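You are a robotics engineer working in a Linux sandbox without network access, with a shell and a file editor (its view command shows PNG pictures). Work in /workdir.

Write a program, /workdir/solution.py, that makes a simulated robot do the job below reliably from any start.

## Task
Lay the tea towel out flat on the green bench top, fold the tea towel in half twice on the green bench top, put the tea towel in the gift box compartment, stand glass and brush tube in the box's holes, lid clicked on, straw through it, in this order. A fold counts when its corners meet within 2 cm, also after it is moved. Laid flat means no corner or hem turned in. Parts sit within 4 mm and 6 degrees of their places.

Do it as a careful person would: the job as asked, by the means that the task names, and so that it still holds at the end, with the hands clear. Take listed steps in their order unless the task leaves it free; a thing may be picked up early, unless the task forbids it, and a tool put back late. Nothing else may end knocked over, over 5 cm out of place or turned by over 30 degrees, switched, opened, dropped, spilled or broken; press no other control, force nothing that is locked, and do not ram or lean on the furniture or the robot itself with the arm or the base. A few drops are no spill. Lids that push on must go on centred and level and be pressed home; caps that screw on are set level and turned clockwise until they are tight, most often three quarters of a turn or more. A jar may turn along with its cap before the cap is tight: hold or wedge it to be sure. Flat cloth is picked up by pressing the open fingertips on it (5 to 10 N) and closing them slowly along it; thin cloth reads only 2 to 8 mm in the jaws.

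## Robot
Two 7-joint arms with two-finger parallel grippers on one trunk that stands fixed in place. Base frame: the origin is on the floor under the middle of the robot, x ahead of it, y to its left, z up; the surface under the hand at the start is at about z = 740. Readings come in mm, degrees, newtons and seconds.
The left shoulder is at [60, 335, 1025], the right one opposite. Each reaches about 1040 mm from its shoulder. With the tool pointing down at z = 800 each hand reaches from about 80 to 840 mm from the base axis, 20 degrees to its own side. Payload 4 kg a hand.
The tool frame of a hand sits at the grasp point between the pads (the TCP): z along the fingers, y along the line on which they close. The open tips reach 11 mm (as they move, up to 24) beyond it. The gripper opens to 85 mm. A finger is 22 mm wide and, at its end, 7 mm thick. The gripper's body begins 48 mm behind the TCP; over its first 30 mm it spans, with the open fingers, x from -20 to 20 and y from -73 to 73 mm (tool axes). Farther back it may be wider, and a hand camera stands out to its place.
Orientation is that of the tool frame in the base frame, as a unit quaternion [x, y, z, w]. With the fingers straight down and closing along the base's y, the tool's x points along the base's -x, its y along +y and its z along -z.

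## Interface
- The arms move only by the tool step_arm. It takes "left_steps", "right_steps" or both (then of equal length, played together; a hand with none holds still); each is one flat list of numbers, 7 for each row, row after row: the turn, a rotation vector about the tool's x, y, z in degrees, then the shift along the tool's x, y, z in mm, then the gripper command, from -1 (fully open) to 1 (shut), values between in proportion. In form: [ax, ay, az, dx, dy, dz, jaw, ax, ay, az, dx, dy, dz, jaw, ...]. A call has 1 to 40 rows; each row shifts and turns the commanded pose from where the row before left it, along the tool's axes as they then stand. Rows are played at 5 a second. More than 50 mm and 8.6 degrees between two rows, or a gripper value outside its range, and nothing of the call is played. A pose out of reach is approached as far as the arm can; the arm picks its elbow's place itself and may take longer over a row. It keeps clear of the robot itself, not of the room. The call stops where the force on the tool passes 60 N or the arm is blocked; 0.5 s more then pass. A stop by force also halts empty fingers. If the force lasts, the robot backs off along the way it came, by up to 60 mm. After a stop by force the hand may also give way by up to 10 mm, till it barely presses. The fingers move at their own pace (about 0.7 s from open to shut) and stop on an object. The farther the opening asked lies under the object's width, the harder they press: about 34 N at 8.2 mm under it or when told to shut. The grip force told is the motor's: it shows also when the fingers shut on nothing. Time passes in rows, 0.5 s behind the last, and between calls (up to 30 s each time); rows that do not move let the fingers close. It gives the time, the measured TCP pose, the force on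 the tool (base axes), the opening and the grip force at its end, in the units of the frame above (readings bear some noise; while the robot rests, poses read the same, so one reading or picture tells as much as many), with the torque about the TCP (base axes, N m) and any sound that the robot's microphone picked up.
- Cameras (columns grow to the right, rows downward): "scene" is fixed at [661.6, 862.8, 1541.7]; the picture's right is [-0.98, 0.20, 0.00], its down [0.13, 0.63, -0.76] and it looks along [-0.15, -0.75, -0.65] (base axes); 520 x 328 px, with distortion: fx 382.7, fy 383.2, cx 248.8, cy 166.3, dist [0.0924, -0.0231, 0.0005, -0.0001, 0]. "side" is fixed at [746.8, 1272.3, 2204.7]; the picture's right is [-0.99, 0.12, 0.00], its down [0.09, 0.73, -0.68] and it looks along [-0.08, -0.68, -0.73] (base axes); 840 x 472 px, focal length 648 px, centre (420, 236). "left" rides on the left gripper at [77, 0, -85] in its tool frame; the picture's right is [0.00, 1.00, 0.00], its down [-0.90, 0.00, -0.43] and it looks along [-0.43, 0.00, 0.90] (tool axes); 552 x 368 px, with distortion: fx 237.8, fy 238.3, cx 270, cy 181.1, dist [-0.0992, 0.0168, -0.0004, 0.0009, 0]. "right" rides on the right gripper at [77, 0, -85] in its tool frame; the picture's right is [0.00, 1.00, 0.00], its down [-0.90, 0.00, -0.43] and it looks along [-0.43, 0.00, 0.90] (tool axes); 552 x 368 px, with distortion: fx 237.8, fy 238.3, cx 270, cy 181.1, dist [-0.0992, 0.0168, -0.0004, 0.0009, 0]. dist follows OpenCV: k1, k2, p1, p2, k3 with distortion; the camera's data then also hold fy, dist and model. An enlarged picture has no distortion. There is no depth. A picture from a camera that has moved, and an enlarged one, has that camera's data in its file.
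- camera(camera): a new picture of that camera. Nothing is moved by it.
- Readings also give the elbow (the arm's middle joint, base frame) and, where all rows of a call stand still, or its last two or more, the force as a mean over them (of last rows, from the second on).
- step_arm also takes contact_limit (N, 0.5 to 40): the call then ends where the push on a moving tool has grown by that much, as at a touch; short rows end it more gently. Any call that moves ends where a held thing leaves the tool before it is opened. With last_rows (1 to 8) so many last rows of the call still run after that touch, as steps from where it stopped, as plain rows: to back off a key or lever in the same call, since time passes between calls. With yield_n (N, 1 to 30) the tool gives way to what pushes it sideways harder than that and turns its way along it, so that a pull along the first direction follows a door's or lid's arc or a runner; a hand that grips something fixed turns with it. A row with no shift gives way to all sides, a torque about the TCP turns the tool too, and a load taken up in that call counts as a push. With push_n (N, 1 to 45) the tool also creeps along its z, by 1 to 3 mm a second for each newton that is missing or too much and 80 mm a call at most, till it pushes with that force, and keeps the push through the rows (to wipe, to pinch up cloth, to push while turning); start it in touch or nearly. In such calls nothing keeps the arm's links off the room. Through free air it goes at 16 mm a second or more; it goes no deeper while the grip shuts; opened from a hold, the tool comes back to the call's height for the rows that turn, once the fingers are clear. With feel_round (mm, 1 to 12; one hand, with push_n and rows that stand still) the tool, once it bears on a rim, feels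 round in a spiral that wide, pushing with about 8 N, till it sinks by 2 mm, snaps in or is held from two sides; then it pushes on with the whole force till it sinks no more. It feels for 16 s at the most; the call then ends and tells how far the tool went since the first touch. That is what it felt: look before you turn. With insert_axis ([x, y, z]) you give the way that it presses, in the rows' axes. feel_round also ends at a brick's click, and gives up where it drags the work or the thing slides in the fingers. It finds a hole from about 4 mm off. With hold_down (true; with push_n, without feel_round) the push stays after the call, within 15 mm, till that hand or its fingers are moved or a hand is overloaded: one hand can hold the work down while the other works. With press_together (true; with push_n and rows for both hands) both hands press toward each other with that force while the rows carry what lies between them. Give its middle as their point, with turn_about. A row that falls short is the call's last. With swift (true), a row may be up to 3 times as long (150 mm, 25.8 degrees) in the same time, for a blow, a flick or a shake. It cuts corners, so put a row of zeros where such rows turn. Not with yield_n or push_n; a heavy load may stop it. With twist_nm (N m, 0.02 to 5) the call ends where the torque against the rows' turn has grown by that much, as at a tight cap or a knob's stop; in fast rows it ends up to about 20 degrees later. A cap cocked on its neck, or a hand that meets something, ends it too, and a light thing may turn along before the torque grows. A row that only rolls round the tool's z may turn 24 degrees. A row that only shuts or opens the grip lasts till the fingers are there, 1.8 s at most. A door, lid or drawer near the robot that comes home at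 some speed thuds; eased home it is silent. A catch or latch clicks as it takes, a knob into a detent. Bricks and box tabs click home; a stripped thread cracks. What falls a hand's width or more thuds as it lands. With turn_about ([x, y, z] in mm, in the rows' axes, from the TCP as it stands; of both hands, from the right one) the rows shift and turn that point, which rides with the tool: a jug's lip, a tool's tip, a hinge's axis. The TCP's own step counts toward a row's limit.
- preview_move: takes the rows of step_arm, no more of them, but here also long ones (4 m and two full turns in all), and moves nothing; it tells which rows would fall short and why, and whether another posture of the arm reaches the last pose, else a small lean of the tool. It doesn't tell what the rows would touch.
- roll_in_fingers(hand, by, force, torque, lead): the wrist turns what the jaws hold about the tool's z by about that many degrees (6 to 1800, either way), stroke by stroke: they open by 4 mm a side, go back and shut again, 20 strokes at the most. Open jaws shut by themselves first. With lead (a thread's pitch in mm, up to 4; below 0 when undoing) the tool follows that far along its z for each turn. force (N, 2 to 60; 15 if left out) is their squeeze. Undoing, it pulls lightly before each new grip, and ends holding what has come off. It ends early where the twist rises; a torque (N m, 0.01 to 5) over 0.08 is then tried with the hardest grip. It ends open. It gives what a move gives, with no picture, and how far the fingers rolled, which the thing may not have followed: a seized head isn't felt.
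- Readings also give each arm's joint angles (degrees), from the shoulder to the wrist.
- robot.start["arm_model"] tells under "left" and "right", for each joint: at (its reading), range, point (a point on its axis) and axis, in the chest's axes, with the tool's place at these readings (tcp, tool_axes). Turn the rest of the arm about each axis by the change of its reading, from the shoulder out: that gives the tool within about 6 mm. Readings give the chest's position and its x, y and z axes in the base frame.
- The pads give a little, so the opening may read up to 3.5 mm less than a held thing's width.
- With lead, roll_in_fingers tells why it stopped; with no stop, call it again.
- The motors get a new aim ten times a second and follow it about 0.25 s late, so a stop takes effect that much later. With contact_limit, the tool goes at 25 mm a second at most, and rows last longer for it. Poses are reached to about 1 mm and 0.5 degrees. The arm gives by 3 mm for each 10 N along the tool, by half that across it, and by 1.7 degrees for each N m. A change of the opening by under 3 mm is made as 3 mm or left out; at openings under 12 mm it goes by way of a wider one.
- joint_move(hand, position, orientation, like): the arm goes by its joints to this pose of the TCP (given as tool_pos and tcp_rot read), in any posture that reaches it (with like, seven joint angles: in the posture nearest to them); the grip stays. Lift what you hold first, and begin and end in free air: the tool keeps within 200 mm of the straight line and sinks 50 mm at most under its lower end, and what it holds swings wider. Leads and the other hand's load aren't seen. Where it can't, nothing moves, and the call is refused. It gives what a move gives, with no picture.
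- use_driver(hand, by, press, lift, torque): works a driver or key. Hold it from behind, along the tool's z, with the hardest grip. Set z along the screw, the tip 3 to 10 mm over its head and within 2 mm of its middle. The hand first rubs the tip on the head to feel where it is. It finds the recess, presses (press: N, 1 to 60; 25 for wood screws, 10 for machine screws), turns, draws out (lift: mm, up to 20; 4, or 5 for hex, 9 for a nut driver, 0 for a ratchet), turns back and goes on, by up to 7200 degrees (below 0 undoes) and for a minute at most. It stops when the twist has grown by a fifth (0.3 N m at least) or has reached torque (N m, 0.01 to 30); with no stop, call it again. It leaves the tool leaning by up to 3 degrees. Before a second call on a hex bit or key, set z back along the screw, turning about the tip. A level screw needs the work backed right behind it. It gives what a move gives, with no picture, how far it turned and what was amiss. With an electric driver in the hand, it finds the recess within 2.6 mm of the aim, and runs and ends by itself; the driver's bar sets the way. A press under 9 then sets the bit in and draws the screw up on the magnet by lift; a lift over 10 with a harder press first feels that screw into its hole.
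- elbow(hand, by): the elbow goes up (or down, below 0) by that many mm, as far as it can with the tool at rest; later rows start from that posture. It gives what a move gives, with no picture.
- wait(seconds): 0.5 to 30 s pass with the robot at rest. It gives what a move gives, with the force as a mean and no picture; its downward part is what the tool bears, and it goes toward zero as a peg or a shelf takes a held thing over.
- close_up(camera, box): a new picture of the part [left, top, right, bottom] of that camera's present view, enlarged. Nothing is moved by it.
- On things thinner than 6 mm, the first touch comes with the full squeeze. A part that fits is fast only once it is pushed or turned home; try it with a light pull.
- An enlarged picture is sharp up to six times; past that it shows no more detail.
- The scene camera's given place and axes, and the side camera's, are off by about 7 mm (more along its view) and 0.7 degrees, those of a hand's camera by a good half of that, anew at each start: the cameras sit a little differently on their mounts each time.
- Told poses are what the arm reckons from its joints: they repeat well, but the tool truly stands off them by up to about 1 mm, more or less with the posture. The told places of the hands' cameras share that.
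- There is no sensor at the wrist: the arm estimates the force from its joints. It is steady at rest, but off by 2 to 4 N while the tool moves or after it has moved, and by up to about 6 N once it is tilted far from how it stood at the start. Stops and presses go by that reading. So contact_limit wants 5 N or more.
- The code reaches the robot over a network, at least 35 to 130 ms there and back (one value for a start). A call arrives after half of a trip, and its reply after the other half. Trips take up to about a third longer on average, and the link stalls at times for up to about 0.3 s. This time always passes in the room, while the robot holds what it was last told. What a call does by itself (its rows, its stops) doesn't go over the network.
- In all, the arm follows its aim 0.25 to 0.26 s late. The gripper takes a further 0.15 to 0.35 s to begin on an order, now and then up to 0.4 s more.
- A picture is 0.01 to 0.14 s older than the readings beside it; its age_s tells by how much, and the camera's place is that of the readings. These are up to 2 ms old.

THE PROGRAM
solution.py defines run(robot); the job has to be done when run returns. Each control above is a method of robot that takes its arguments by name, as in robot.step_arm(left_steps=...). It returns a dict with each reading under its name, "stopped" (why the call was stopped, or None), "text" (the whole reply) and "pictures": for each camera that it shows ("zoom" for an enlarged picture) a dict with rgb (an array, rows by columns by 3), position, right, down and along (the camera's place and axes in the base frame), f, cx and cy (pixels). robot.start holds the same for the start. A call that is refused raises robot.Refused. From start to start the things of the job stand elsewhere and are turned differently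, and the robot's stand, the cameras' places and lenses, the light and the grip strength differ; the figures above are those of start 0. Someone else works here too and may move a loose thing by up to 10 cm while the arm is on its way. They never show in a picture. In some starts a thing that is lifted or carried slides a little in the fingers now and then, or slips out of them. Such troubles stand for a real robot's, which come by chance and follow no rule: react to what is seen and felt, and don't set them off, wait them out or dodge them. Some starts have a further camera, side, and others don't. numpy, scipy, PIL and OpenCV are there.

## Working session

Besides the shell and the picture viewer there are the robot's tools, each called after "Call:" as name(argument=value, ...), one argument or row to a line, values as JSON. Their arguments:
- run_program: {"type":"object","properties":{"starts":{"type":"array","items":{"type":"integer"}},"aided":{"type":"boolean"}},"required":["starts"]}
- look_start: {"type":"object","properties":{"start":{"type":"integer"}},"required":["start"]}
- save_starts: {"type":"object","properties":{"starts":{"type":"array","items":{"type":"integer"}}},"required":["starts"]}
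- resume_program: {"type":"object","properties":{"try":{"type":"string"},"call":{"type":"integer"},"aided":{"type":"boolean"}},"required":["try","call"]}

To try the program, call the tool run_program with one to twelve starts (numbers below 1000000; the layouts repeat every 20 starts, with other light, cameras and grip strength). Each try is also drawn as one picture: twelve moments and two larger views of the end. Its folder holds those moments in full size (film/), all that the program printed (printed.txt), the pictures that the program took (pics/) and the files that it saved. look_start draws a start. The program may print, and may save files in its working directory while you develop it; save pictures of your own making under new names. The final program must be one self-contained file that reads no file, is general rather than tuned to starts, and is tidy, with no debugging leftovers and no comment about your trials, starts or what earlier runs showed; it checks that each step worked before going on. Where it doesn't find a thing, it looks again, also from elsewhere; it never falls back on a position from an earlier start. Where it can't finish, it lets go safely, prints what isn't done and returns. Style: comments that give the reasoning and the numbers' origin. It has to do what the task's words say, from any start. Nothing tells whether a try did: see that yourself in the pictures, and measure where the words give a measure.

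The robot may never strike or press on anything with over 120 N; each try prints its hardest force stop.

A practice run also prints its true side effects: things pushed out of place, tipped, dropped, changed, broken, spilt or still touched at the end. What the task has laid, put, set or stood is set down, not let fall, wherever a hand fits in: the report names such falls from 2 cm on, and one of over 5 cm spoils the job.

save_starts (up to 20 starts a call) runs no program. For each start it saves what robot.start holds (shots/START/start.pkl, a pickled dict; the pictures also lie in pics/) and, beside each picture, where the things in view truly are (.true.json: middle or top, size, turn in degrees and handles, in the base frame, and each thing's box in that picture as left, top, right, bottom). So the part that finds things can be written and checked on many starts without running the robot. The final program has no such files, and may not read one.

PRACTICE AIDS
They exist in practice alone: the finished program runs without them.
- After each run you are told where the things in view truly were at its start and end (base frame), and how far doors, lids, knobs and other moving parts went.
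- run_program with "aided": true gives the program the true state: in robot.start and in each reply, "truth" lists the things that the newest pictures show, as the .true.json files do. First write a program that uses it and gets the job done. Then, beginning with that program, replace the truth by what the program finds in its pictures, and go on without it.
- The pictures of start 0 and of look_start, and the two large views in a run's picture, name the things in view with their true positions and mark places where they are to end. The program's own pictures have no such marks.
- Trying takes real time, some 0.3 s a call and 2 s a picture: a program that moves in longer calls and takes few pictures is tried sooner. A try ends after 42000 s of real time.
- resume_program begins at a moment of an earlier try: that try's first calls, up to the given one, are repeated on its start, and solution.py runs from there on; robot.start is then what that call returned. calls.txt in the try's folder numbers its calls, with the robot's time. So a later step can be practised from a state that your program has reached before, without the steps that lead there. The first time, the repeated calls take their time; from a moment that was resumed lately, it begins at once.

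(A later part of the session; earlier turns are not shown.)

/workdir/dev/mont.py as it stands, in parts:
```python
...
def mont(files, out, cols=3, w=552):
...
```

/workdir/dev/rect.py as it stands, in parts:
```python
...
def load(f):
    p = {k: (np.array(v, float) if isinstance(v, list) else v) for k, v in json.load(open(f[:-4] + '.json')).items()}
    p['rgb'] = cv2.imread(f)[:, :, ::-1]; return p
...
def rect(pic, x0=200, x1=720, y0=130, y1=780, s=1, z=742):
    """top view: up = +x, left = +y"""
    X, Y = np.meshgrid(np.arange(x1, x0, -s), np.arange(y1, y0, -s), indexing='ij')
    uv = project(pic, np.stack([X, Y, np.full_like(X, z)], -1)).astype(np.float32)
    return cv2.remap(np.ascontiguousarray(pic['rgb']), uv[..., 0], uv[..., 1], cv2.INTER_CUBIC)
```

```bash
cd /workdir; cat dev/exp7.py; cat dev/base.py
```

```text
def run(robot):
    try: work(robot)
    except Lost as e: log('LOST', e)
    except Exception:
        import traceback; log('LOST crash', traceback.format_exc())
MATE = {0: 3, 3: 0, 1: 2, 2: 1}
def folds(A, c, y0, T):
    away = aim('right', [400, y0 - 200, 1000], -135, w=85)
    o = np.argsort(c[:, 1]); r = o[:2][np.argsort(c[o[:2], 0])]   # near right, far right
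    s_fold(A, c[r[0], :2], c[r[1], :2], 435, np.array([XE + 345., y0 + 145]), 90, 'f1', lambda c: (c[MATE[r[0]], :2], c[MATE[r[1]], :2]), 2, 'perp', np.array([-3, -9]))
    m = [XE + 240, y0 + 145]
    c = top(A, m, 1060, 'fold1', right=away)
    log('FOLD1', gaps(c, [(r[0], MATE[r[0]]), (r[1], MATE[r[1]])]))
    if CFG['fix1']:
        i = max(r, key=lambda i: np.linalg.norm(c[i] - c[MATE[i]])); g = c[i, :2] + 45 * unit(m - c[i, :2]); e = (c[MATE[i]] - c[i])[:2]
        if np.linalg.norm(e) < 40:
            stroke(A, g, g + e, 0.5, 180); c0 = c
            c = top(A, m, 1060, 'fix1'); log('FIX1', gaps(c, [(r[0], MATE[r[0]]), (r[1], MATE[r[1]])]), 'asked', e, 'top', (c - c0)[i, :2], 'low', (c - c0)[MATE[i], :2])
    sR, sL = [r[0], MATE[r[0]]], [r[1], MATE[r[1]]]
    far = c[sR, :2].mean(0); u = unit(c[sL, :2].mean(0) - far); near = far + 215 * perp(u)
    a = 55; M = np.array([XE + 285., y0 + 10]) + 108 * dirv(a)
    def target(c):
        t = c[sL, :2].mean(0); return t - 216 * dirv(a), t
    s_fold(A, near, far, 290, M, a, 'f2', target, 4, CFG['k2'], np.array([-4, -2]))
    m = M + 72 * perp(dirv(a))
    c = top(A, m, 1020, 'fold2', right=away)
    rep = lambda t: log(t, 'in hem frame', [turn(g, -a).round().astype(int).tolist() for g in gaps(c, [(sR[0], sR[1]), (sL[0], sL[1]), (sR[1], sL[0])])], 'max', int(max(np.linalg.norm(c[i] - c[j]) for i in range(4) for j in range(i))))
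    rep('FOLD2')
    if CFG['fix2']:
        b = dirv(a - 45); s = c[:, :2] @ b; g1 = c[:, :2].mean(0); g1 = g1 + b * (s.min() - g1 @ b + 7 + 2)
        if s.max() - s.min() < 35:
            stroke(A, g1 + b * (s.max() - s.min() + 10), g1, -0.7, a + 45); c = top(A, m, 1020, 'fix2'); rep('FIX2')
    K = T['gift box compartment']; C = np.array(K['top'][:2]); ab = ang(C) + (K['yaw'] + 90 - ang(C)) % 180; dl = ab - a
    pL = c[:, :2].mean(0); pR = pL - 213 * dirv(a)
    got = take_edge(A, lambda k: (pR, pL), 1, (CFG['k3'], CFG['k3']), (-135 - dl / 2, 160 - dl / 2), 'carry'); now(A, 'c_held')
    P = Pair(A); D = P.pose[4]; n0 = perp(dirv(a)); n = perp(dirv(ab))
    P.go([[*(P.pose[:2] + 50 * n0), 110, N, D - 4], [*(P.pose[:2] + 70 * n0), 215, N, N], [*(C + 85 * n), 215, ab, N]], v=32, hold=3); now(A, 'c_hang'); hands(A, 'hang')
    P.go([[*(C + 75 * n), 145, N, N], [*(C - 20 * n), 75, N, N], [*(C - 58 * n), 24, N, D]], v=18); now(A, 'c_over')
    release(A, SH, 7, back={h: turn(got[h][0] - got[h][1], dl) for h in SH}); a = ab
    A.move(left=rel(A, 'left', dz=100), right=rel(A, 'right', dz=100))
    c = top(A, C, 1060, 'box', right=aim('right', [400, -330, 1050], -135, w=85)); rep('BOX')
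def is_flat(c):
    s = [np.linalg.norm(c[i] - c[(i + 1) % 4]) for i in range(4)]
    return OPEN[0] > 0.9 and min(s[0], s[2]) > 270 and min(s[1], s[3]) > 410
def curtain(A, y0, out, D):
    P = Pair(A); xa, xb = (XE + 100, XE + 490) if out else (XE + 500, XE + 80); y = y0 + 217
    P.go([[N, N, 130, N, N], [xa, y, 325, 90, D]], v=40, hold=4); hands(A, 'curtain'); now(A, 'hang')
    P.go([[xa + np.sign(xb - xa) * 20, y, 280, 90, D], [xb, y, 16, 90, D]], v=26); hands(A, 'laid'); now(A, 'laid')
def work(robot):
    global XE
    A = Arms(robot); T = truth(robot.start); L = layout(T)
    CFG.update(side=[17, 26][L % 2], drop=[3, 9][(L // 2) % 2], k2=[(24, 60), (26, 74)][(L // 4) % 2], k3=[(25, 80), (31, 84), (20, 70)][L % 3], fix1=L % 4 in (0, 3), fix2=L % 4 in (1, 3))
    log('layout', L, CFG)
    ymax = lambda b: b['centre'][1] + b['size'][0] / 2 * abs(np.sin(np.radians(b['yaw']))) + b['size'][1] / 2 * abs(np.cos(np.radians(b['yaw'])))
    y0 = max(190, ymax(T['gift box']) + 55, ymax(T['narrow parts tray']) + 55); XE = xe = T['green bench top']['top'][0] - 400; log('y0', y0)
    m = np.array(T['tea towel']['centre'])
    c = top(A, m, 1100, 'heap', right=aim('right', [400, -20, 1050], -90, w=85))
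    i0 = 0; p0 = np.array([xe + 130, y0 + 10]); p1 = np.array([xe + 490, min(y0 + 560, 800)]); a = ang(p1 - p0)
    for it in range(2):
        def f(k):
            cc = now(A) if k else c
            d = unit((cc[i0] - m)[:2]); g = cc[i0, :2] - (22 + 5 * k) * d; return {'left': (g, g, A.near(ang(d) + 180, 170), 58 + 8 * k)}
        grab(A, f, ['left'], 'first')
        mv(A, left=[rel(A, 'left', dz=100), aim('left', [*p0, 1310], a + 180, least=30)], hold=3); now(A, 'hang0')
        mv(A, v=38, left=aim('left', [*p1, 790], a + 180), right=view_aim('right', np.minimum(p1 - 470 * dirv(a), [420, 300]), 1040, a - 180))
        c = now(A, 'tip', ('right', 'left')); i2 = (i0 + 2) % 4; d02 = np.linalg.norm(c[i2] - c[i0]); log('LONG', d02)
        if d02 > 460 or it == 1: break
        release(A, ['left'], 0, 'soft'); m = np.array([*(p1 - 250 * dirv(a)), 0])
        c = top(A, m, 1170, 'long', right=aim('right', [400, -20, 1050], -90, w=85)); i0 = int(np.argmin(c[:, :2] @ dirv(a)))
    def f(k):
        cc = now(A) if k else c
        d = unit((cc[i2] - cc[i0])[:2]); g = cc[i2, :2] - (22 + 5 * k) * d; return {'right': (g, g, ang(d), 58 + 8 * k)}
    grab(A, f, ['right'], 'tip')
    P = Pair(A); D = min(472, P.pose[4] + 12); y = min(y0 + 20 + D / 2, 790 - D / 2)
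    P.go([[N, N, 110, N, N], [xe + 430, y, 270, 90, D]], v=40, hold=2); hands(A, 'diag')
    P.go([[xe + 95, y, 16, 90, D]], v=32)
    release(A, ['left'], 0, 'soft')
    c = top(A, [xe + 210, y], 1170, 'diag'); i1 = MATE[i2]
    def f(k):
        cc = now(A) if k else c; e = unit((cc[i2] - cc[i1])[:2])
        return {'left': spot(cc[i1, :2], e, -perp(e), 'perp', k, 240)}
    grab(A, f, ['left'], 'third')
    D = 435 - CFG['side'] - 30 - 3
    curtain(A, y0, True, D); release(A, SH, 0, 'soft')
    away = aim('right', [xe + 150, y0 - 150, 1000], -135, w=85)
    c = top(A, [xe + 370, y0 + 217], 1170, 'pass1', right=away); out = False
    for it in range(3):
        def f(k):
            cc = now(A) if k else c; o = np.argsort(cc[:, 0]); o = o[2:] if out else o[:2]; o = o[np.argsort(cc[o, 1])]
            return cc[o[0], :2], cc[o[1], :2]
        got = take_edge(A, f, 1 if out else -1, ('perp', 'perp'), (-90, 270), 'edge'); now(A, 'held')
        D2 = Pair(A).pose[4] - 1; log('D', D2)
        curtain(A, y0, out, D2); release(A, SH, 0, 'soft', back={h: got[h][0] - got[h][1] for h in SH})
        c = top(A, [xe + (370 if out else 200), y0 + 217], 1170, 'pass%d' % (it + 2), right=away)
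        if not out and is_flat(c): break
        out = not out
    log('FLAT', is_flat(c))
    folds(A, c, y0, T)
import numpy as np, cv2, pickle, time
from scipy.spatial.transform import Rotation as Rot
T0 = time.time()
LOG = []
def log(*a):
    s = ' '.join(str(np.round(x, 1).tolist()) if isinstance(x, (np.ndarray, float)) else str(x) for x in a)
    with open('log.txt', 'a') as f: f.write(s + '\n')
SH = {'left': np.array([60., 335, 1025]), 'right': np.array([60., -335, 1025])}
def orient(yaw, lx=0, ly=0):
    return Rot.from_rotvec([ly, -lx, 0], degrees=True) * Rot.from_euler('z', yaw, degrees=True) * Rot.from_quat([0, 1, 0, 0])
def unit(v): v = np.asarray(v, float); return v / (np.linalg.norm(v) + 1e-9)
def dirv(a): return np.array([np.cos(np.radians(a)), np.sin(np.radians(a))])
def ang(v): return np.degrees(np.arctan2(v[1], v[0]))
def tip(w):
    s = (w / 2 - 5.5) / 57.15
    return 24 - 57.15 * (1 - np.sqrt(1 - s * s))
def jw(w): return float(np.clip(1 - 2 * w / 85, -1, 1))
def lean_for(h, p, d=None, least=0, reach=705):
    p = np.asarray(p, float)
    d = unit((p - SH[h])[:2]) if d is None else unit(d)
    best = (1e9, 0)
    for t in range(least, 70):
        w = p - 309.5 * orient(0, *(t * d)).apply([0, 0, 1])
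        r = np.linalg.norm(w - SH[h])
        if r < reach: return t * d
        best = min(best, (r, t))
    return best[1] * d
def aim(h, p, yaw, d=None, least=0, w=None):
    return np.array([*p, yaw, *lean_for(h, p, d, least), np.nan if w is None else w], float)

class Arms:
    """aim: x y z yaw lx ly width"""
    def __init__(s, robot):
        s.r = robot; s.last = robot.start; s.cmd = {}; s.at = {}
        for h in SH:
            s.at[h] = np.array([0, 0, 0, 0, 0, 0, s.last[h + '_gripper_width']], float)
            if s.at[h][6] < 10: s.at[h][6] = 0
            s.sync(h)
            q = s.last[h + '_joint angles']
            s.at[h][3] = s.near(s.at[h][3], 150 - q[6] + 20 if h == 'left' else -150 + q[6] + 20)
    @staticmethod
    def near(a, b): return b + (a - b + 180) % 360 - 180
    def pos(s, h): return np.array(s.last[h + '_tool_pos'], float)
    def rot(s, h): return Rot.from_quat(s.last[h + '_tcp_rot'])
    def sync(s, h):
        R = s.rot(h); z = R.apply([0, 0, 1])
        l = unit(z[:2]) * np.degrees(np.arccos(np.clip(-z[2], -1, 1)))
        y = (R * orient(0).inv()); y = Rot.from_rotvec([l[1], -l[0], 0], degrees=True).inv() * y
        s.at[h] = np.array([*s.pos(h), s.near(y.as_rotvec(degrees=True)[2], s.at[h][3]), *l, s.at[h][6]])
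    def move(s, v=45, hold=0, keep=False, **kw):
        paths = {h: np.atleast_2d(np.array(kw.pop(h), float)) for h in SH if h in kw}
        rows = {h: [s.at[h]] for h in paths}
        for k in range(max(len(P) for P in paths.values())):
            goal = {h: np.where(np.isnan(P[min(k, len(P) - 1)]), rows[h][-1], P[min(k, len(P) - 1)]) for h, P in paths.items()}
            vk = v[k] if np.ndim(v) else v
            n = 1
            for h, g in goal.items():
                d = g - rows[h][-1]
                n = max(n, np.linalg.norm(d[:3]) / vk, np.linalg.norm(d[3:6]) / 8.0)
            n = int(np.ceil(n - 1e-6))
            for h, g in goal.items():
                a = rows[h][-1]
                rows[h] += [a + (g - a) * i / n for i in range(1, n + 1)]
        for h in rows: rows[h] += [rows[h][-1]] * hold
        N = len(rows[h]) - 1
        for a in range(0, N, 40):
            args = {}
            for h, P in rows.items():
                out = []
                for p, q in zip(P[a:a + 40], P[a + 1:a + 41]):
                    Ri = orient(*p[3:6]).inv()
                    out += [*(Ri * orient(*q[3:6])).as_rotvec(degrees=True), *Ri.apply(q[:3] - p[:3]), jw(q[6])]
                args[h + '_steps'] = [float(x) for x in out]; s.at[h] = q.copy()
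            s.last = s.r.step_arm(**args, **kw)
            if s.last['stopped']:
                log('  STOP', s.last['stopped'][:120]); break
        for h in rows:
            e = np.linalg.norm(s.pos(h) - s.at[h][:3])
            if e > 12 and not s.last['stopped']: log('  SHORT', h, e, s.last['text'][-300:].replace('\n', ' | '))
            if s.last['stopped'] or 'push_n' in kw or not keep or e > 12: s.sync(h)
        return s.last
    def rep(s, tag, *hs):
        r = s.last
        log(tag, 't', r['time_s'], 'real %.0f' % (time.time() - T0))
        for h in hs: log('     ', h, r[h + '_tool_pos'], 'F', r[h + '_wrist_force'], 'w', r[h + '_gripper_width'], r[h + '_grasp_force'], 'q', [int(x) for x in r[h + '_joint angles']])
def truth(r):
    return {t['name']: t for t in r.get('truth', [])}
def tw(r):
    t = truth(r).get('tea towel')
    if t:
        c = np.array(t['own_corners'])
        log('   towel', c.astype(int).tolist(), 'open', str(t['lies_open']), 'top', t['top_z'], 'sides', [int(np.linalg.norm(c[i] - c[(i + 1) % 4])) for i in range(4)], 'diag', int(np.linalg.norm(c[0] - c[2])), int(np.linalg.norm(c[1] - c[3])))
        return c
BOXES = [[531, -40], [588, -17], [623, 77], [609, 68], [641, 29], [576, 6], [565, 40], [582, -35], [674, 14], [549, 41], [539, -145], [609, 45], [557, -10], [575, 54], [580, 7], [588, 94], [549, 87], [567, -2], [568, -12], [576, 83]]
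def layout(T): return int(np.argmin(np.linalg.norm(np.array(BOXES) - T['gift box']['centre'][:2], axis=1)))

N = np.nan
def rel(A, h, dx=0, dy=0, dz=0, w=N):
    a = A.at[h].copy(); a[:3] += [dx, dy, dz]; a[6] = w
    return a
def project(pic, P):
    d = np.atleast_2d(P) - pic['position']
    x, y = d @ pic['right'] / (d @ pic['along']), d @ pic['down'] / (d @ pic['along'])
    k = pic.get('dist', np.zeros(5)); r2 = x * x + y * y; g = 1 + k[0] * r2 + k[1] * r2 * r2
    return np.stack([pic['cx'] + pic['f'] * x * g, pic['cy'] + pic.get('fy', pic['f']) * y * g], -1)
def campic(A, h):
    R = A.rot(h)
    return dict(position=A.pos(h) + R.apply([77, 0, -85]), right=R.apply([0, 1, 0]), down=R.apply([-.9023, 0, -.4312]), along=R.apply([-.4312, 0, .9023]), f=237.8, cx=270, cy=181.1, dist=[-.0992, .0168])
def zoom(A, h, P, half=60):
    pic = campic(A, h); u, v = project(pic, P)[0]; s = min(270, max(46, 237.8 * half / np.linalg.norm(np.array(P) - pic['position'])))
    u = np.clip(u, s, 551 - s); v = np.clip(v, s * 2 / 3, 367 - s * 2 / 3)
    return A.r.close_up(camera=h, box=[int(u - s), int(v - s * 2 / 3), int(u + s), int(v + s * 2 / 3)])
def save(name, r):
    p = list(r['pictures'].values())[0]
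    cv2.imwrite(name + '.jpg', p['rgb'][:, :, ::-1]); return r
def top(A, c, z=1080):
    A.move(left=[c[0] + 34, c[1], z, 180, 25.5, 0, 85])
    return tw(A.r.camera(camera='left'))
def side(A):
    return tw(A.r.camera(camera='side'))
```

```bash
cd /workdir; ls runs | tr '\n' ' '; echo; ls runs/011_start6 runs/018*/ | head -80; cat dev/lp.py dev/mont.py dev/rect.py; cat runs/011_start6/log.txt | cut -c1-260
```

```text
002_start0 003_start1 003_start2 004_start0 004_start1 004_start10 004_start11 004_start2 004_start3 004_start4 004_start5 004_start6 004_start7 004_start8 004_start9 005_start8 006_start0 006_start1 006_start10 006_start11 006_start2 006_start3 006_start4 006_start5 006_start6 006_start7 006_start8 006_start9 007_start0 007_start1 007_start10 007_start11 007_start2 007_start3 007_start4 007_start5 007_start6 007_start7 007_start8 007_start9 008_start9 009_start10 009_start11 009_start12 009_start13 009_start14 009_start15 009_start16 009_start17 009_start18 009_start19 009_start8 009_start9 010_start0 010_start1 010_start10 010_start11 010_start2 010_start3 010_start4 010_start5 010_start6 010_start7 010_start8 010_start9 011_start1 011_start10 011_start12 011_start13 011_start14 011_start2 011_start3 011_start5 011_start6 011_start7 011_start8 011_start9 012_start6 013_start6 014_start6 015_start6 016_start6 017_start6 018_start6 019_start1 019_start10 019_start15 019_start19 019_start2 019_start4 019_start8 019_start9 020_start1 020_start11 020_start19 021_start111 021_start119 021_start122 021_start133 
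runs/011_start6:
calls.txt
film
film.png
log.txt
pics
printed.txt
s01_heap.jpg
s01_heap.json
s02_tip.jpg
s03_diag.jpg
s03_diag.json
s04_hang.jpg
s05_laid.jpg
s06_pass1.jpg
s06_pass1.json
s07_f1_held.jpg
s08_f1_hang.jpg
s09_f1_laid.jpg
s10_fold1.jpg
s10_fold1.json
s11_f2_held.jpg
s12_f2_hang.jpg
s13_f2_laid.jpg
s14_fold2.jpg
s14_fold2.json
s15_c_held.jpg
s16_c_hang.jpg
s17_c_laid.jpg
s18_box.jpg
s18_box.json
solution.py

runs/018_start6/:
calls.txt
film
film.png
log.txt
pics
printed.txt
s01_turned.jpg
s02_pulled.jpg
s03_over.jpg
s04_k1_before.jpg
s05_k1_under.jpg
s06_k1_shut.jpg
s07_f2_mid.jpg
s08_f2_near.jpg
s09_f2_over.jpg
s10_fold2.jpg
s10_fold2.json
solution.py
import pickle,sys,glob
exec(''.join(open(f).read() for f in sorted(glob.glob('/workdir/f/[a-s]_*.py'))))
np.set_printoptions(suppress=True,precision=1,linewidth=200)
log=print
def load(f):
    d=pickle.load(open(f[:-4]+'.pkl','rb')); d['data']['rgb']=cv2.imread(f[:-4]+'.png')[...,::-1]
    return Picture(d['data'],d['mount'],d['gain']),d
import sys, cv2, numpy as np, os
def mont(files, out, cols=3, w=552):
    ims=[]
    for f in files:
        im=cv2.imread(f) if isinstance(f,str) else f
        if im is None: continue
        im=cv2.resize(im,(w,int(im.shape[0]*w/im.shape[1])),interpolation=cv2.INTER_AREA if im.shape[1]>w else cv2.INTER_CUBIC)
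        if isinstance(f,str): cv2.putText(im,os.path.basename(f)[:-4],(4,16),0,0.5,(0,255,255),1)
        ims.append(im)
    rows=[]
    for r in range(0,len(ims),cols):
        R=ims[r:r+cols]; h=max(i.shape[0] for i in R)
        R=[np.pad(i,((0,h-i.shape[0]),(0,0),(0,0))) for i in R]+[np.zeros((h,w,3),np.uint8)]*(cols-len(R))
        rows.append(np.hstack(R))
    cv2.imwrite(out,np.vstack(rows))
if __name__=='__main__':
    mont(sys.argv[4:],sys.argv[1],int(sys.argv[2]),int(sys.argv[3]))
import json, cv2, numpy as np
def load(f):
    p = {k: (np.array(v, float) if isinstance(v, list) else v) for k, v in json.load(open(f[:-4] + '.json')).items()}
    p['rgb'] = cv2.imread(f)[:, :, ::-1]; return p
def project(pic, P):
    d = np.asarray(P, float) - pic['position']; z = d @ pic['along']
    x, y = d @ pic['right'] / z, d @ pic['down'] / z
    k = pic.get('dist', np.zeros(5)); r2 = x * x + y * y; g = 1 + k[0] * r2 + k[1] * r2 * r2
    return np.stack([pic['cx'] + pic['f'] * x * g, pic['cy'] + pic.get('fy', pic['f']) * y * g], -1)
def rect(pic, x0=200, x1=720, y0=130, y1=780, s=1, z=742):
    """top view: up = +x, left = +y"""
    X, Y = np.meshgrid(np.arange(x1, x0, -s), np.arange(y1, y0, -s), indexing='ij')
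    uv = project(pic, np.stack([X, Y, np.full_like(X, z)], -1)).astype(np.float32)
    return cv2.remap(np.ascontiguousarray(pic['rgb']), uv[..., 0], uv[..., 1], cv2.INTER_CUBIC)
layout 6 {'W': 58, 'ins': 23, 'press': 2.4, 'rel': 'soft', 'more': 70, 'drag': 90, 'conv': 8, 'end': 'par', 'cend': 'perp', 'V': 1, 'side': 24, 'drop': 10, 'tilt': 35, 'W1': 46, 'W2': 66, 'th2': 1.5, 'across': 0.45, 'W3': 62, 'r1': 'soft', 'apart': 0}
y0 293.4
heap t 5.2 real 14
   towel [[502, 554, 743], [498, 468, 741], [312, 367, 741], [459, 485, 771]] open 0.22 top 799.0 sides [86, 211, 190, 85] diag 266 52
PINCH first left OK W 58 lean [0, 0] F 4.6 w 2.8 11.9 Fxy [0.6, -0.6] dt 3.1
   tip [[739, 823, 789], [652, 716, 741], [460, 430, 741], [469, 618, 741]] tips [[728, 804, 769], [384, 253, 934]]
LONG 484.3
PINCH tip right OK W 58 lean [18, 26] F 3.5 w 2.1 36.0 Fxy [-0.8, 0.1] dt 2.8
diag [(2.8, 11.5, [0.7, -1.8], -45), (2.1, 35.5, [-0.2, 0.1], 30)]
release soft 3.4
diag t 42.9 real 424
   towel [[300, 792, 741], [441, 697, 743], [326, 308, 768], [533, 466, 744]] open 0.54 top 774.0 sides [170, 406, 261, 400] diag 485 248
  STOP stopped in row 10 (left hand): the held thing left the tool; the commanded pose is now the measured one
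PINCH third left OK W 52 lean [-2, 0] F 6.6 w 2.4 36.1 Fxy [0.2, -0.9] dt 3.7
curtain [(2.4, 36.1, [0.1, -0.1], -4), (2.1, 35.8, [0.5, -0.9], 4)]
   hang [[211, 746, 703], [199, 721, 959], [194, 312, 970], [121, 344, 741]] tips [[196, 699, 958], [195, 321, 961]]
laid [(2.4, 36.3, [-0.6, 0.6], -32), (2.1, 35.5, [-0.6, 0.3], 37)]
   laid [[287, 759, 741], [541, 722, 756], [536, 313, 771], [261, 325, 741]] tips [[538, 701, 756], [538, 321, 760]]
release soft 2.7
pass1 t 66.4 real 642
   towel [[287, 759, 741], [572, 724, 744], [551, 309, 751], [261, 325, 741]] open 0.97 top 755.0 sides [287, 415, 290, 434] diag 521 505
FLAT1 True
middle [418.7, 533.3] mean [417.8, 529.2, 744.2]
PINCH f1 left OK W 46 lean [0, 0] F 7.9 w 2.8 10.7 Fxy [0.3, -0.2] dt 2.4
PINCH f1 right OK W 46 lean [0, 8] F 6.4 w 3.1 7.5 Fxy [-0.3, 0.5] dt 2.4
   f1_held [[308, 756, 741], [550, 733, 742], [529, 300, 745], [282, 322, 741]] tips [[429, 729, 765], [407, 337, 765]]
   f1_hang [[538, 724, 762], [537, 715, 765], [560, 287, 769], [544, 294, 768]] tips [[533, 705, 891], [532, 315, 895]]
hang [(2.8, 10.8, [0.1, 0.3], -39), (3.1, 7.4, [-0.4, 0.1], 29)]
  SHORT left 23.9  11: the arm would meet the other arm; short by 5.0 mm and 1.0 degrees) | left joints allow a turn about the tool's z of: [260.0, -230.0] | right joints allow a turn about the tool's z of: [200.0, -190.0] | chest position: [0.1, -0.2, 1024.9]
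  SHORT right 28.8  11: the arm would meet the other arm; short by 5.0 mm and 1.0 degrees) | left joints allow a turn about the tool's z of: [260.0, -230.0] | right joints allow a turn about the tool's z of: [200.0, -190.0] | chest position: [0.1, -0.2, 1024.9
   f1_laid [[479, 728, 741], [478, 719, 743], [487, 286, 745], [483, 293, 742]] tips [[360, 705, 770], [364, 316, 772]]
  SHORT left 84.5 w 1: the arm would meet the other arm; short by 28.0 mm and 2.0 degrees) | left joints allow a turn about the tool's z of: [260.0, -40.0] | right joints allow a turn about the tool's z of: [200.0, -190.0] | chest position: [0.1, -0.2, 1024.9]
  SHORT right 90.4 w 1: the arm would meet the other arm; short by 28.0 mm and 2.0 degrees) | left joints allow a turn about the tool's z of: [260.0, -40.0] | right joints allow a turn about the tool's z of: [200.0, -190.0] | chest position: [0.1, -0.2, 1024.9
fold1 t 86.3 real 821
   towel [[467, 730, 741], [466, 721, 744], [488, 290, 746], [484, 296, 743]] open 0.51 top 763.0 sides [9, 431, 7, 434] diag 440 425
FOLD1 gaps along/across crease [[6, 4], [9, -1]] max 9
PINCH f2 left OK W 66 lean [0, 0] F 6.8 w 3.8 7.9 Fxy [0.2, -0.7] dt 2.8
   f2_held [[462, 701, 741], [462, 686, 745], [489, 312, 746], [484, 318, 743]] tips [[413, 507, 765], [400, 94, 990]]
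   f2_hang [[473, 305, 747], [476, 311, 768], [492, 286, 755], [476, 288, 752]] tips [[433, 330, 955], [400, 94, 990]]
hang [(3.8, 7.9, [-0.2, 0.8], -13), (84.7, 0.1, [0.2, 0.8], -8)]
   f2_laid [[475, 383, 741], [476, 408, 741], [492, 383, 743], [478, 383, 743]] tips [[420, 583, 758], [400, 93, 990]]
fold2 t 106.6 real 985
   towel [[475, 383, 741], [476, 408, 741], [492, 383, 743], [478, 383, 743]] open 0.26 top 768.0 sides [25, 29, 14, 3] diag 17 25
FOLD2 gaps along/across crease [[2, 25], [17, -1], [3, 0], [15, -26], [1, -25], [-14, 1]] max 29
PINCH carry left OK W 62 lean [1, -8] F 6.0 w 3.8 35.7 Fxy [0.6, 0.6] dt 3.6
   c_held [[481, 375, 741], [481, 401, 741], [496, 381, 745], [484, 376, 743]] tips [[403, 552, 773], [400, 93, 989]]
   c_hang [[714, 133, 741], [701, 141, 744], [715, 168, 750], [725, 124, 741]] tips [[737, 85, 934], [400, 93, 989]]
hang [(3.5, 35.0, [0.4, -0.4], -138), (84.7, 0.0, [-0.8, 0.0], -8)]
  SHORT left 170.3 ipper_width: 84.7 | right_grasp_force: 0.0 | right_joint angles: [47.7, 34.2, -6.3, 67.9, 3.5, 78.0, -8.9] | right_elbow: [223.0, -159.0, 1373.0] | left joints allow a turn about the tool's z of: [350.0, 0.0] | chest position: [0.1, -0.2, 10
   c_laid [[698, 139, 741], [694, 149, 742], [693, 176, 762], [708, 130, 741]] tips [[631, 32, 872], [400, 93, 989]]
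  SHORT left 183.1 ipper_width: 84.7 | right_grasp_force: 0.0 | right_joint angles: [47.7, 34.2, -6.3, 67.9, 3.5, 78.0, -8.9] | right_elbow: [223.0, -159.0, 1373.0] | left joints allow a turn about the tool's z of: [350.0, 0.0] | chest position: [0.1, -0.2, 10
box t 130.7 real 1212
   towel [[701, 145, 742], [697, 151, 746], [695, 178, 777], [715, 141, 743]] open 0.24 top 792.0 sides [8, 41, 54, 14] diag 48 20
BOX gaps along/across crease [[7, 1], [32, -9], [-10, -11], [25, -10], [-17, -12], [-42, -2]] max 54
```

```bash
cd /workdir; python3 dev/mont.py v/m.png 4 480 runs/011_start6/s0[1-9]*.jpg runs/011_start6/s10*.jpg; python3 dev/mont.py v/m2.png 4 480 runs/018_start6/s*.jpg; cat runs/018_start6/log.txt | cut -c1-260; python3 -c "
import cv2;print(cv2.imread('runs/011_start6/s06_pass1.jpg').shape)"
```

```text
turn F [-0.6, -0.8, 4.6] [-1.6, -3.3, 4.4]
   towel [[310, 710, 741], [318, 708, 744], [742, 657, 746], [736, 653, 743]] open 0.5 top 762.0 sides [8, 427, 7, 429] diag 435 421
end [306.9, 640.9] -4.5 width 145.5
pull F [-0.1, -1.2, 8.2] [3.5, -0.7, 6.7]
   towel [[249, 710, 741], [257, 708, 744], [688, 689, 746], [683, 684, 743]] open 0.52 top 763.0 sides [8, 431, 7, 434] diag 439 426
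end [250.5, 639.8] -0.9 width 145.6
pull F [-0.8, -2.3, 8.7] [3.6, -0.5, 6.3]
   over [[207, 710, 734], [213, 708, 743], [645, 699, 746], [639, 694, 743]] tips [[266, 641, 810], [400, 93, 990]]
PULLED gaps along/across [[6, -2], [6, 5]] max 11
   k1_before [[207, 710, 734], [213, 708, 743], [645, 699, 746], [639, 694, 743]] tip [188.7, 640.0, 726.3]
   k1_under [[207, 710, 734], [213, 708, 743], [645, 699, 746], [639, 694, 743]] tip [243.4, 640.0, 727.2]
CLAMP k1 w 2.8 35.6 F [0.3, -0.5, -1.4] q [-140, 70, -40, 125, -34, 21, 59]
   k1_shut [[202, 707, 744], [209, 705, 744], [642, 700, 746], [637, 695, 743]] tip [224.7, 639.7, 744.7]
   f2_mid [[261, 706, 929], [302, 667, 907], [484, 706, 746], [479, 701, 743]] tip [250.6, 640.4, 912.0]
   f2_near [[403, 702, 800], [411, 688, 773], [484, 706, 746], [479, 701, 743]] tip [380.6, 637.8, 796.9]
   f2_over [[483, 700, 767], [480, 699, 752], [484, 705, 750], [480, 701, 741]] tip [462.8, 635.1, 756.2]
  SHORT left 50.5 er_width: 84.7 | right_grasp_force: 0.1 | right_joint angles: [47.8, 34.0, -6.3, 68.0, 3.7, 77.9, -8.7] | right_elbow: [222.0, -159.9, 1373.9] | left joints allow a turn about the tool's z of: [230.0, -120.0] | chest position: [0.1, -0.2, 102
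fold2 t 141.0 real 396
   towel [[485, 702, 749], [480, 701, 748], [485, 706, 747], [480, 701, 741]] open 0.26 top 770.0 sides [5, 7, 9, 9] diag 4 7
FOLD2 max 9 along/across [[0, -3], [-2, 2], [-2, 2], [4, -2]] z [9, 8, 1, 7]
(372, 552, 3)
```

View /workdir/v/m.png

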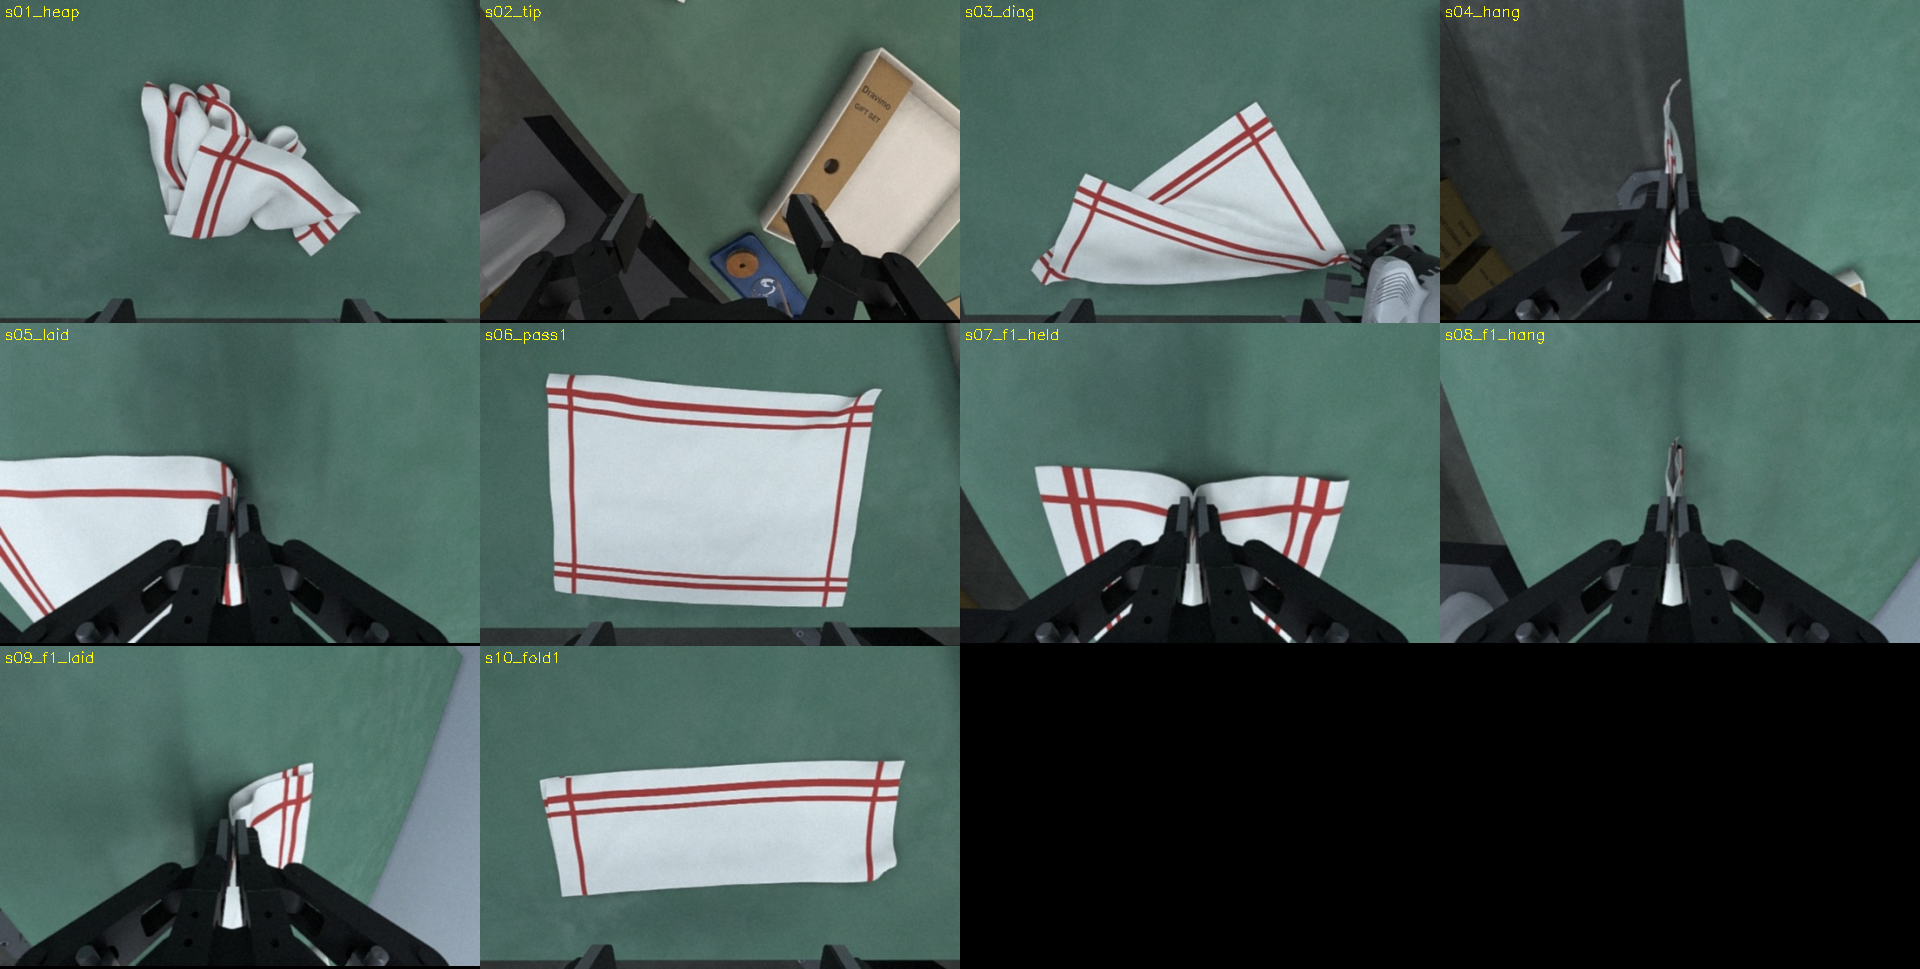

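View /workdir/v/m2.png

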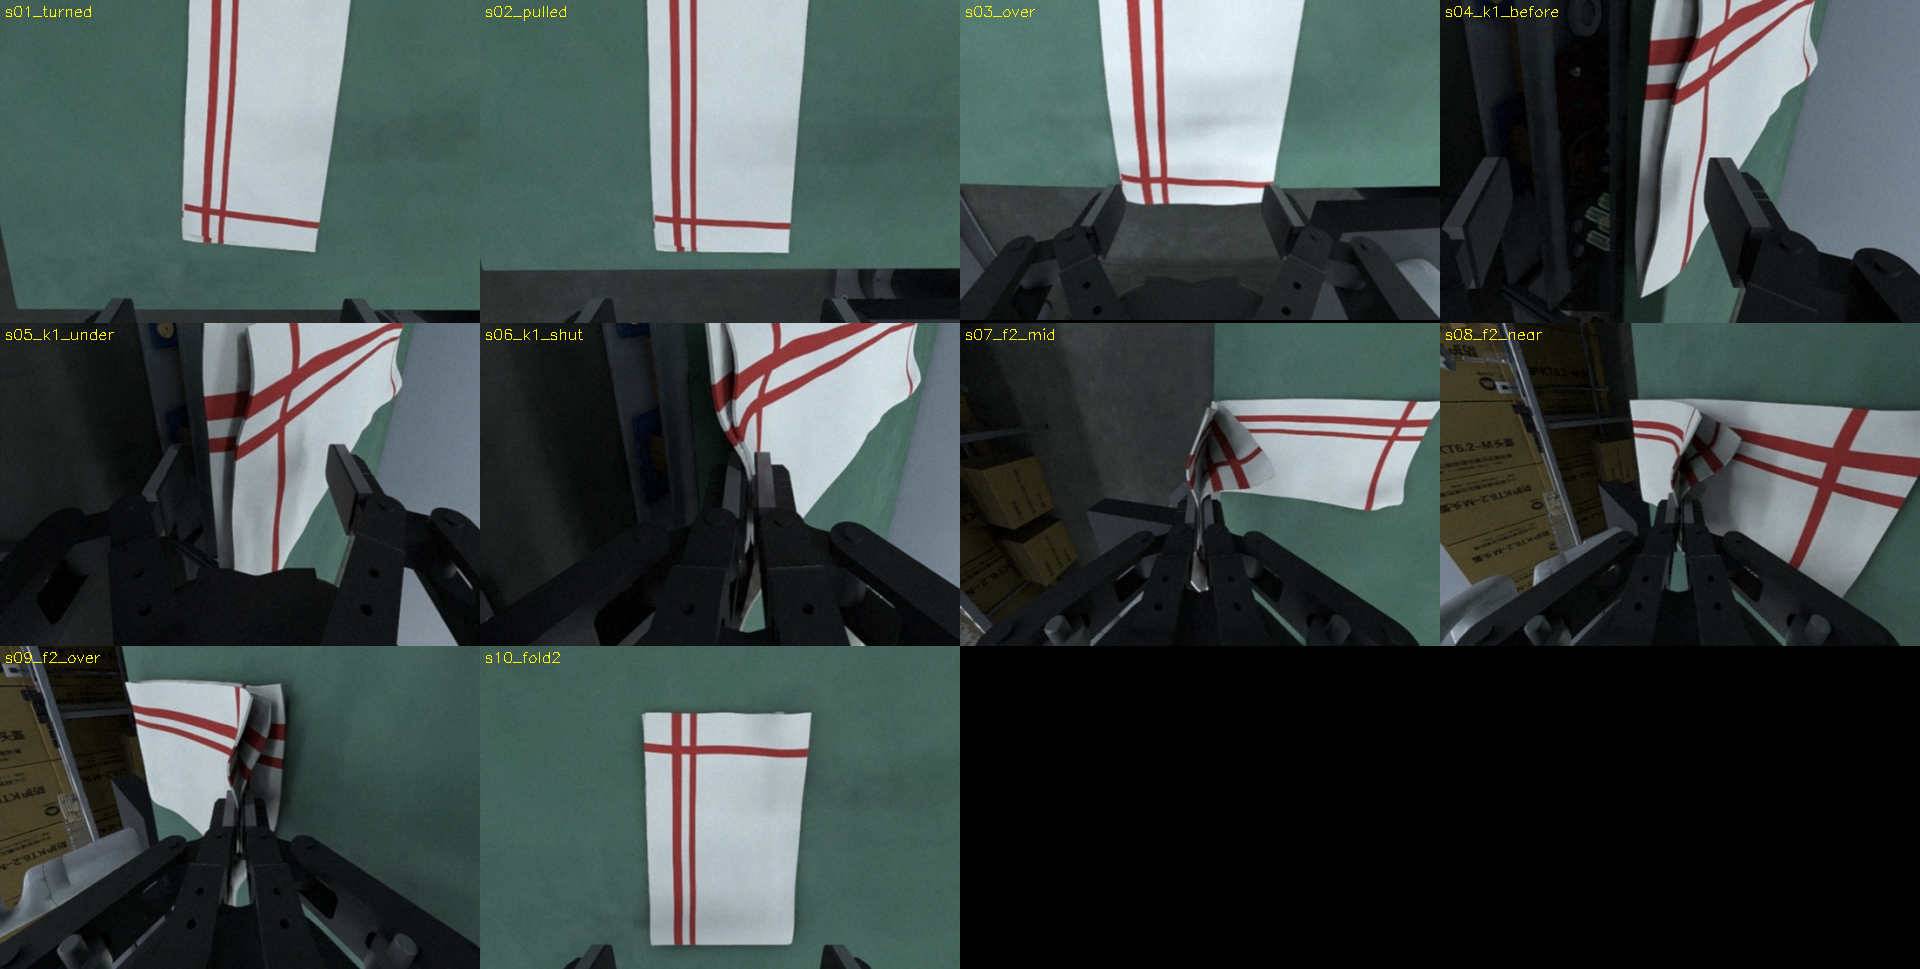

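```bash
cd /workdir; for s in 1 7 10 5 8 9 12 14 2 3 6 13; do echo "== $s"; grep -E "^layout|LONG|FLAT|FOLD1|LOST" runs/011_start$s/log.txt | cut -c1-200 | sed -e "s/'W': 58.*'V'/V/" -e "s/'W2.*'r1'/r1/"; grep -A1 -E "^pass" runs/011_start$s/log.txt | grep towel; done; ls runs/011_start*/s*pass*.jpg | wc -l
python3 - <<'E'
import sys,glob; sys.path.insert(0,'dev')
import rect,mont,cv2,numpy as np
ims=[]
for s in (8,9,12,14,2,3,6,13,1,7):
    for f in sorted(glob.glob(f'runs/011_start{s}/s*pass*.jpg')):
        try: p=rect.load(f)
        except Exception as e: continue
        c=p['corners'][:,:2].mean(0)
        im=rect.rect(p,c[0]-190,c[0]+190,c[1]-260,c[1]+260)[...,::-1].copy()
        cv2.putText(im,f'{s} {f[-9:-4]}',(200,190),0,0.7,(255,0,0),2); ims.append(im)
mont.mont(ims,'v/m.png',4,500)
E
```

```text
== 1
layout 1 {V: 3, 'side': 24, 'drop': 10, 'tilt': 35, 'W1': 46, 'W2': 84, 'th2': 1.5, 
LONG 518.7
FLAT1 True
FLAT2 True
FOLD1 gaps along/across crease [[-8, 5], [-7, 6]] max 10
   towel [[304, 664, 741], [571, 612, 741], [544, 195, 742], [258, 232, 741]] open 0.98 top 759.0 sides [272, 417, 288, 434] diag 526 492
   towel [[284, 173, 741], [283, 469, 743], [707, 477, 749], [714, 191, 741]] open 0.99 top 752.0 sides [296, 424, 286, 430] diag 520 512
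== 7
layout 7 {V: 3, 'side': 24, 'drop': 10, 'tilt': 35, 'W1': 62, 'W2': 84, 'th2': 0, 'a
LONG 450.3
FLAT1 False
LOST no grip short
   towel [[352, 629, 741], [510, 562, 750], [439, 215, 741], [390, 205, 741]] open 0.6 top 769.0 sides [171, 354, 50, 425] diag 423 376
== 10
layout 10 {V: 3, 'side': 24, 'drop': 10, 'tilt': 35, 'W1': 46, 'W2': 66, 'th2': 1.5,
LONG 502.0
FLAT1 True
FLAT2 True
FOLD1 gaps along/across crease [[-5, 5], [-7, 2]] max 7
   towel [[281, 644, 741], [570, 619, 741], [560, 203, 741], [268, 210, 741]] open 0.99 top 754.0 sides [290, 416, 292, 434] diag 521 508
   towel [[285, 170, 741], [284, 465, 741], [711, 476, 741], [712, 186, 741]] open 1.0 top 748.0 sides [295, 427, 290, 427] diag 524 510
== 5
layout 5 {V: 3, 'side': 24, 'drop': 10, 'tilt': 15, 'W1': 62, 'W2': 66, 'th2': 0, 'a
LONG 465.6
FLAT1 False
FLAT2 False
FOLD1 gaps along/across crease [[15, 160], [31, 154]] max 172
LOST no grip f2
   towel [[284, 632, 741], [566, 648, 743], [512, 234, 741], [371, 210, 741]] open 0.8 top 773.0 sides [282, 417, 143, 430] diag 458 479
   towel [[272, 602, 741], [561, 647, 741], [531, 225, 741], [384, 184, 741]] open 0.83 top 762.0 sides [292, 423, 152, 432] diag 457 495
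== 8
layout 8 {V: 2, 'side': 24, 'drop': 10, 'tilt': 35, 'W1': 46, 'W2': 84, 'th2': 1.5, 
LONG 521.6
FLAT1 True
FOLD1 gaps along/across crease [[15, -1], [8, 2]] max 17
   towel [[282, 700, 741], [568, 671, 745], [545, 243, 743], [262, 271, 754]] open 0.99 top 754.0 sides [287, 428, 284, 429] diag 527 503
== 9
layout 9 {V: 2, 'side': 24, 'drop': 10, 'tilt': 35, 'W1': 62, 'W2': 84, 'th2': 0, 'a
LONG 487.9
FLAT1 False
FLAT2 False
FOLD1 gaps along/across crease [[20, 3], [29, -47]] max 56
   towel [[310, 725, 741], [587, 680, 741], [589, 295, 753], [303, 291, 741]] open 0.93 top 765.0 sides [280, 385, 286, 434] diag 512 481
   towel [[272, 680, 741], [540, 648, 741], [535, 231, 746], [267, 260, 741]] open 0.97 top 759.0 sides [269, 417, 269, 420] diag 520 474
== 12
layout 12 {V: 2, 'side': 24, 'drop': 10, 'tilt': 35, 'W1': 46, 'W2': 66, 'th2': 1.5,
LONG 515.8
FLAT1 True
FOLD1 gaps along/across crease [[9, -2], [8, 2]] max 10
   towel [[282, 697, 741], [572, 662, 742], [547, 245, 752], [258, 262, 742]] open 0.98 top 756.0 sides [292, 417, 289, 435] diag 524 508
== 14
layout 14 {V: 2, 'side': 24, 'drop': 10, 'tilt': 15, 'W1': 62, 'W2': 66, 'th2': 0, '
LONG 434.7
FLAT1 False
FLAT2 True
FOLD1 gaps along/across crease [[14, 14], [28, 21]] max 35
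   towel [[319, 676, 741], [609, 699, 748], [470, 300, 741], [423, 289, 741]] open 0.77 top 763.0 sides [290, 422, 48, 400] diag 405 450
   towel [[268, 670, 741], [555, 672, 755], [554, 241, 741], [279, 249, 741]] open 0.99 top 757.0 sides [287, 431, 275, 421] diag 515 505
== 2
layout 2 {V: 1, 'side': 24, 'drop': 10, 'tilt': 35, 'W1': 46, 'W2': 84, 'th2': 1.5, 
LONG 422.8
FLAT1 False
FLAT2 True
FOLD1 gaps along/across crease [[-5, 3], [0, 2]] max 5
   towel [[298, 735, 741], [583, 763, 745], [607, 339, 741], [393, 324, 741]] open 0.91 top 770.0 sides [286, 424, 214, 421] diag 502 478
   towel [[270, 758, 741], [557, 735, 746], [512, 308, 741], [235, 333, 741]] open 0.98 top 759.0 sides [287, 429, 278, 426] diag 510 515
== 3
layout 3 {V: 1, 'side': 24, 'drop': 10, 'tilt': 35, 'W1': 62, 'W2': 84, 'th2': 0, 'a
LONG 480.8
FLAT1 False
FLAT2 True
FOLD1 gaps along/across crease [[18, 49], [9, 0]] max 54
   towel [[286, 761, 741], [553, 732, 741], [565, 325, 741], [296, 326, 741]] open 0.92 top 762.0 sides [268, 407, 269, 435] diag 517 480
   towel [[272, 734, 741], [556, 729, 741], [557, 295, 743], [267, 305, 745]] open 1.0 top 754.0 sides [284, 434, 290, 429] diag 523 513
== 6
layout 6 {V: 1, 'side': 24, 'drop': 10, 'tilt': 35, 'W1': 46, 'W2': 66, 'th2': 1.5, 
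LONG 484.3
FLAT1 True
FOLD1 gaps along/across crease [[6, 4], [9, -1]] max 9
   towel [[287, 759, 741], [572, 724, 744], [551, 309, 751], [261, 325, 741]] open 0.97 top 755.0 sides [287, 415, 290, 434] diag 521 505
== 13
layout 13 {V: 1, 'side': 24, 'drop': 10, 'tilt': 15, 'W1': 62, 'W2': 66, 'th2': 0, '
LONG 477.4
FLAT1 False
FLAT2 True
FOLD1 gaps along/across crease [[7, -3], [10, 2]] max 11
   towel [[284, 734, 741], [568, 717, 741], [553, 302, 755], [313, 303, 741]] open 0.89 top 764.0 sides [284, 415, 240, 431] diag 509 486
   towel [[270, 722, 741], [559, 716, 741], [556, 286, 750], [286, 296, 741]] open 0.98 top 759.0 sides [289, 430, 270, 426] diag 521 500
20
```

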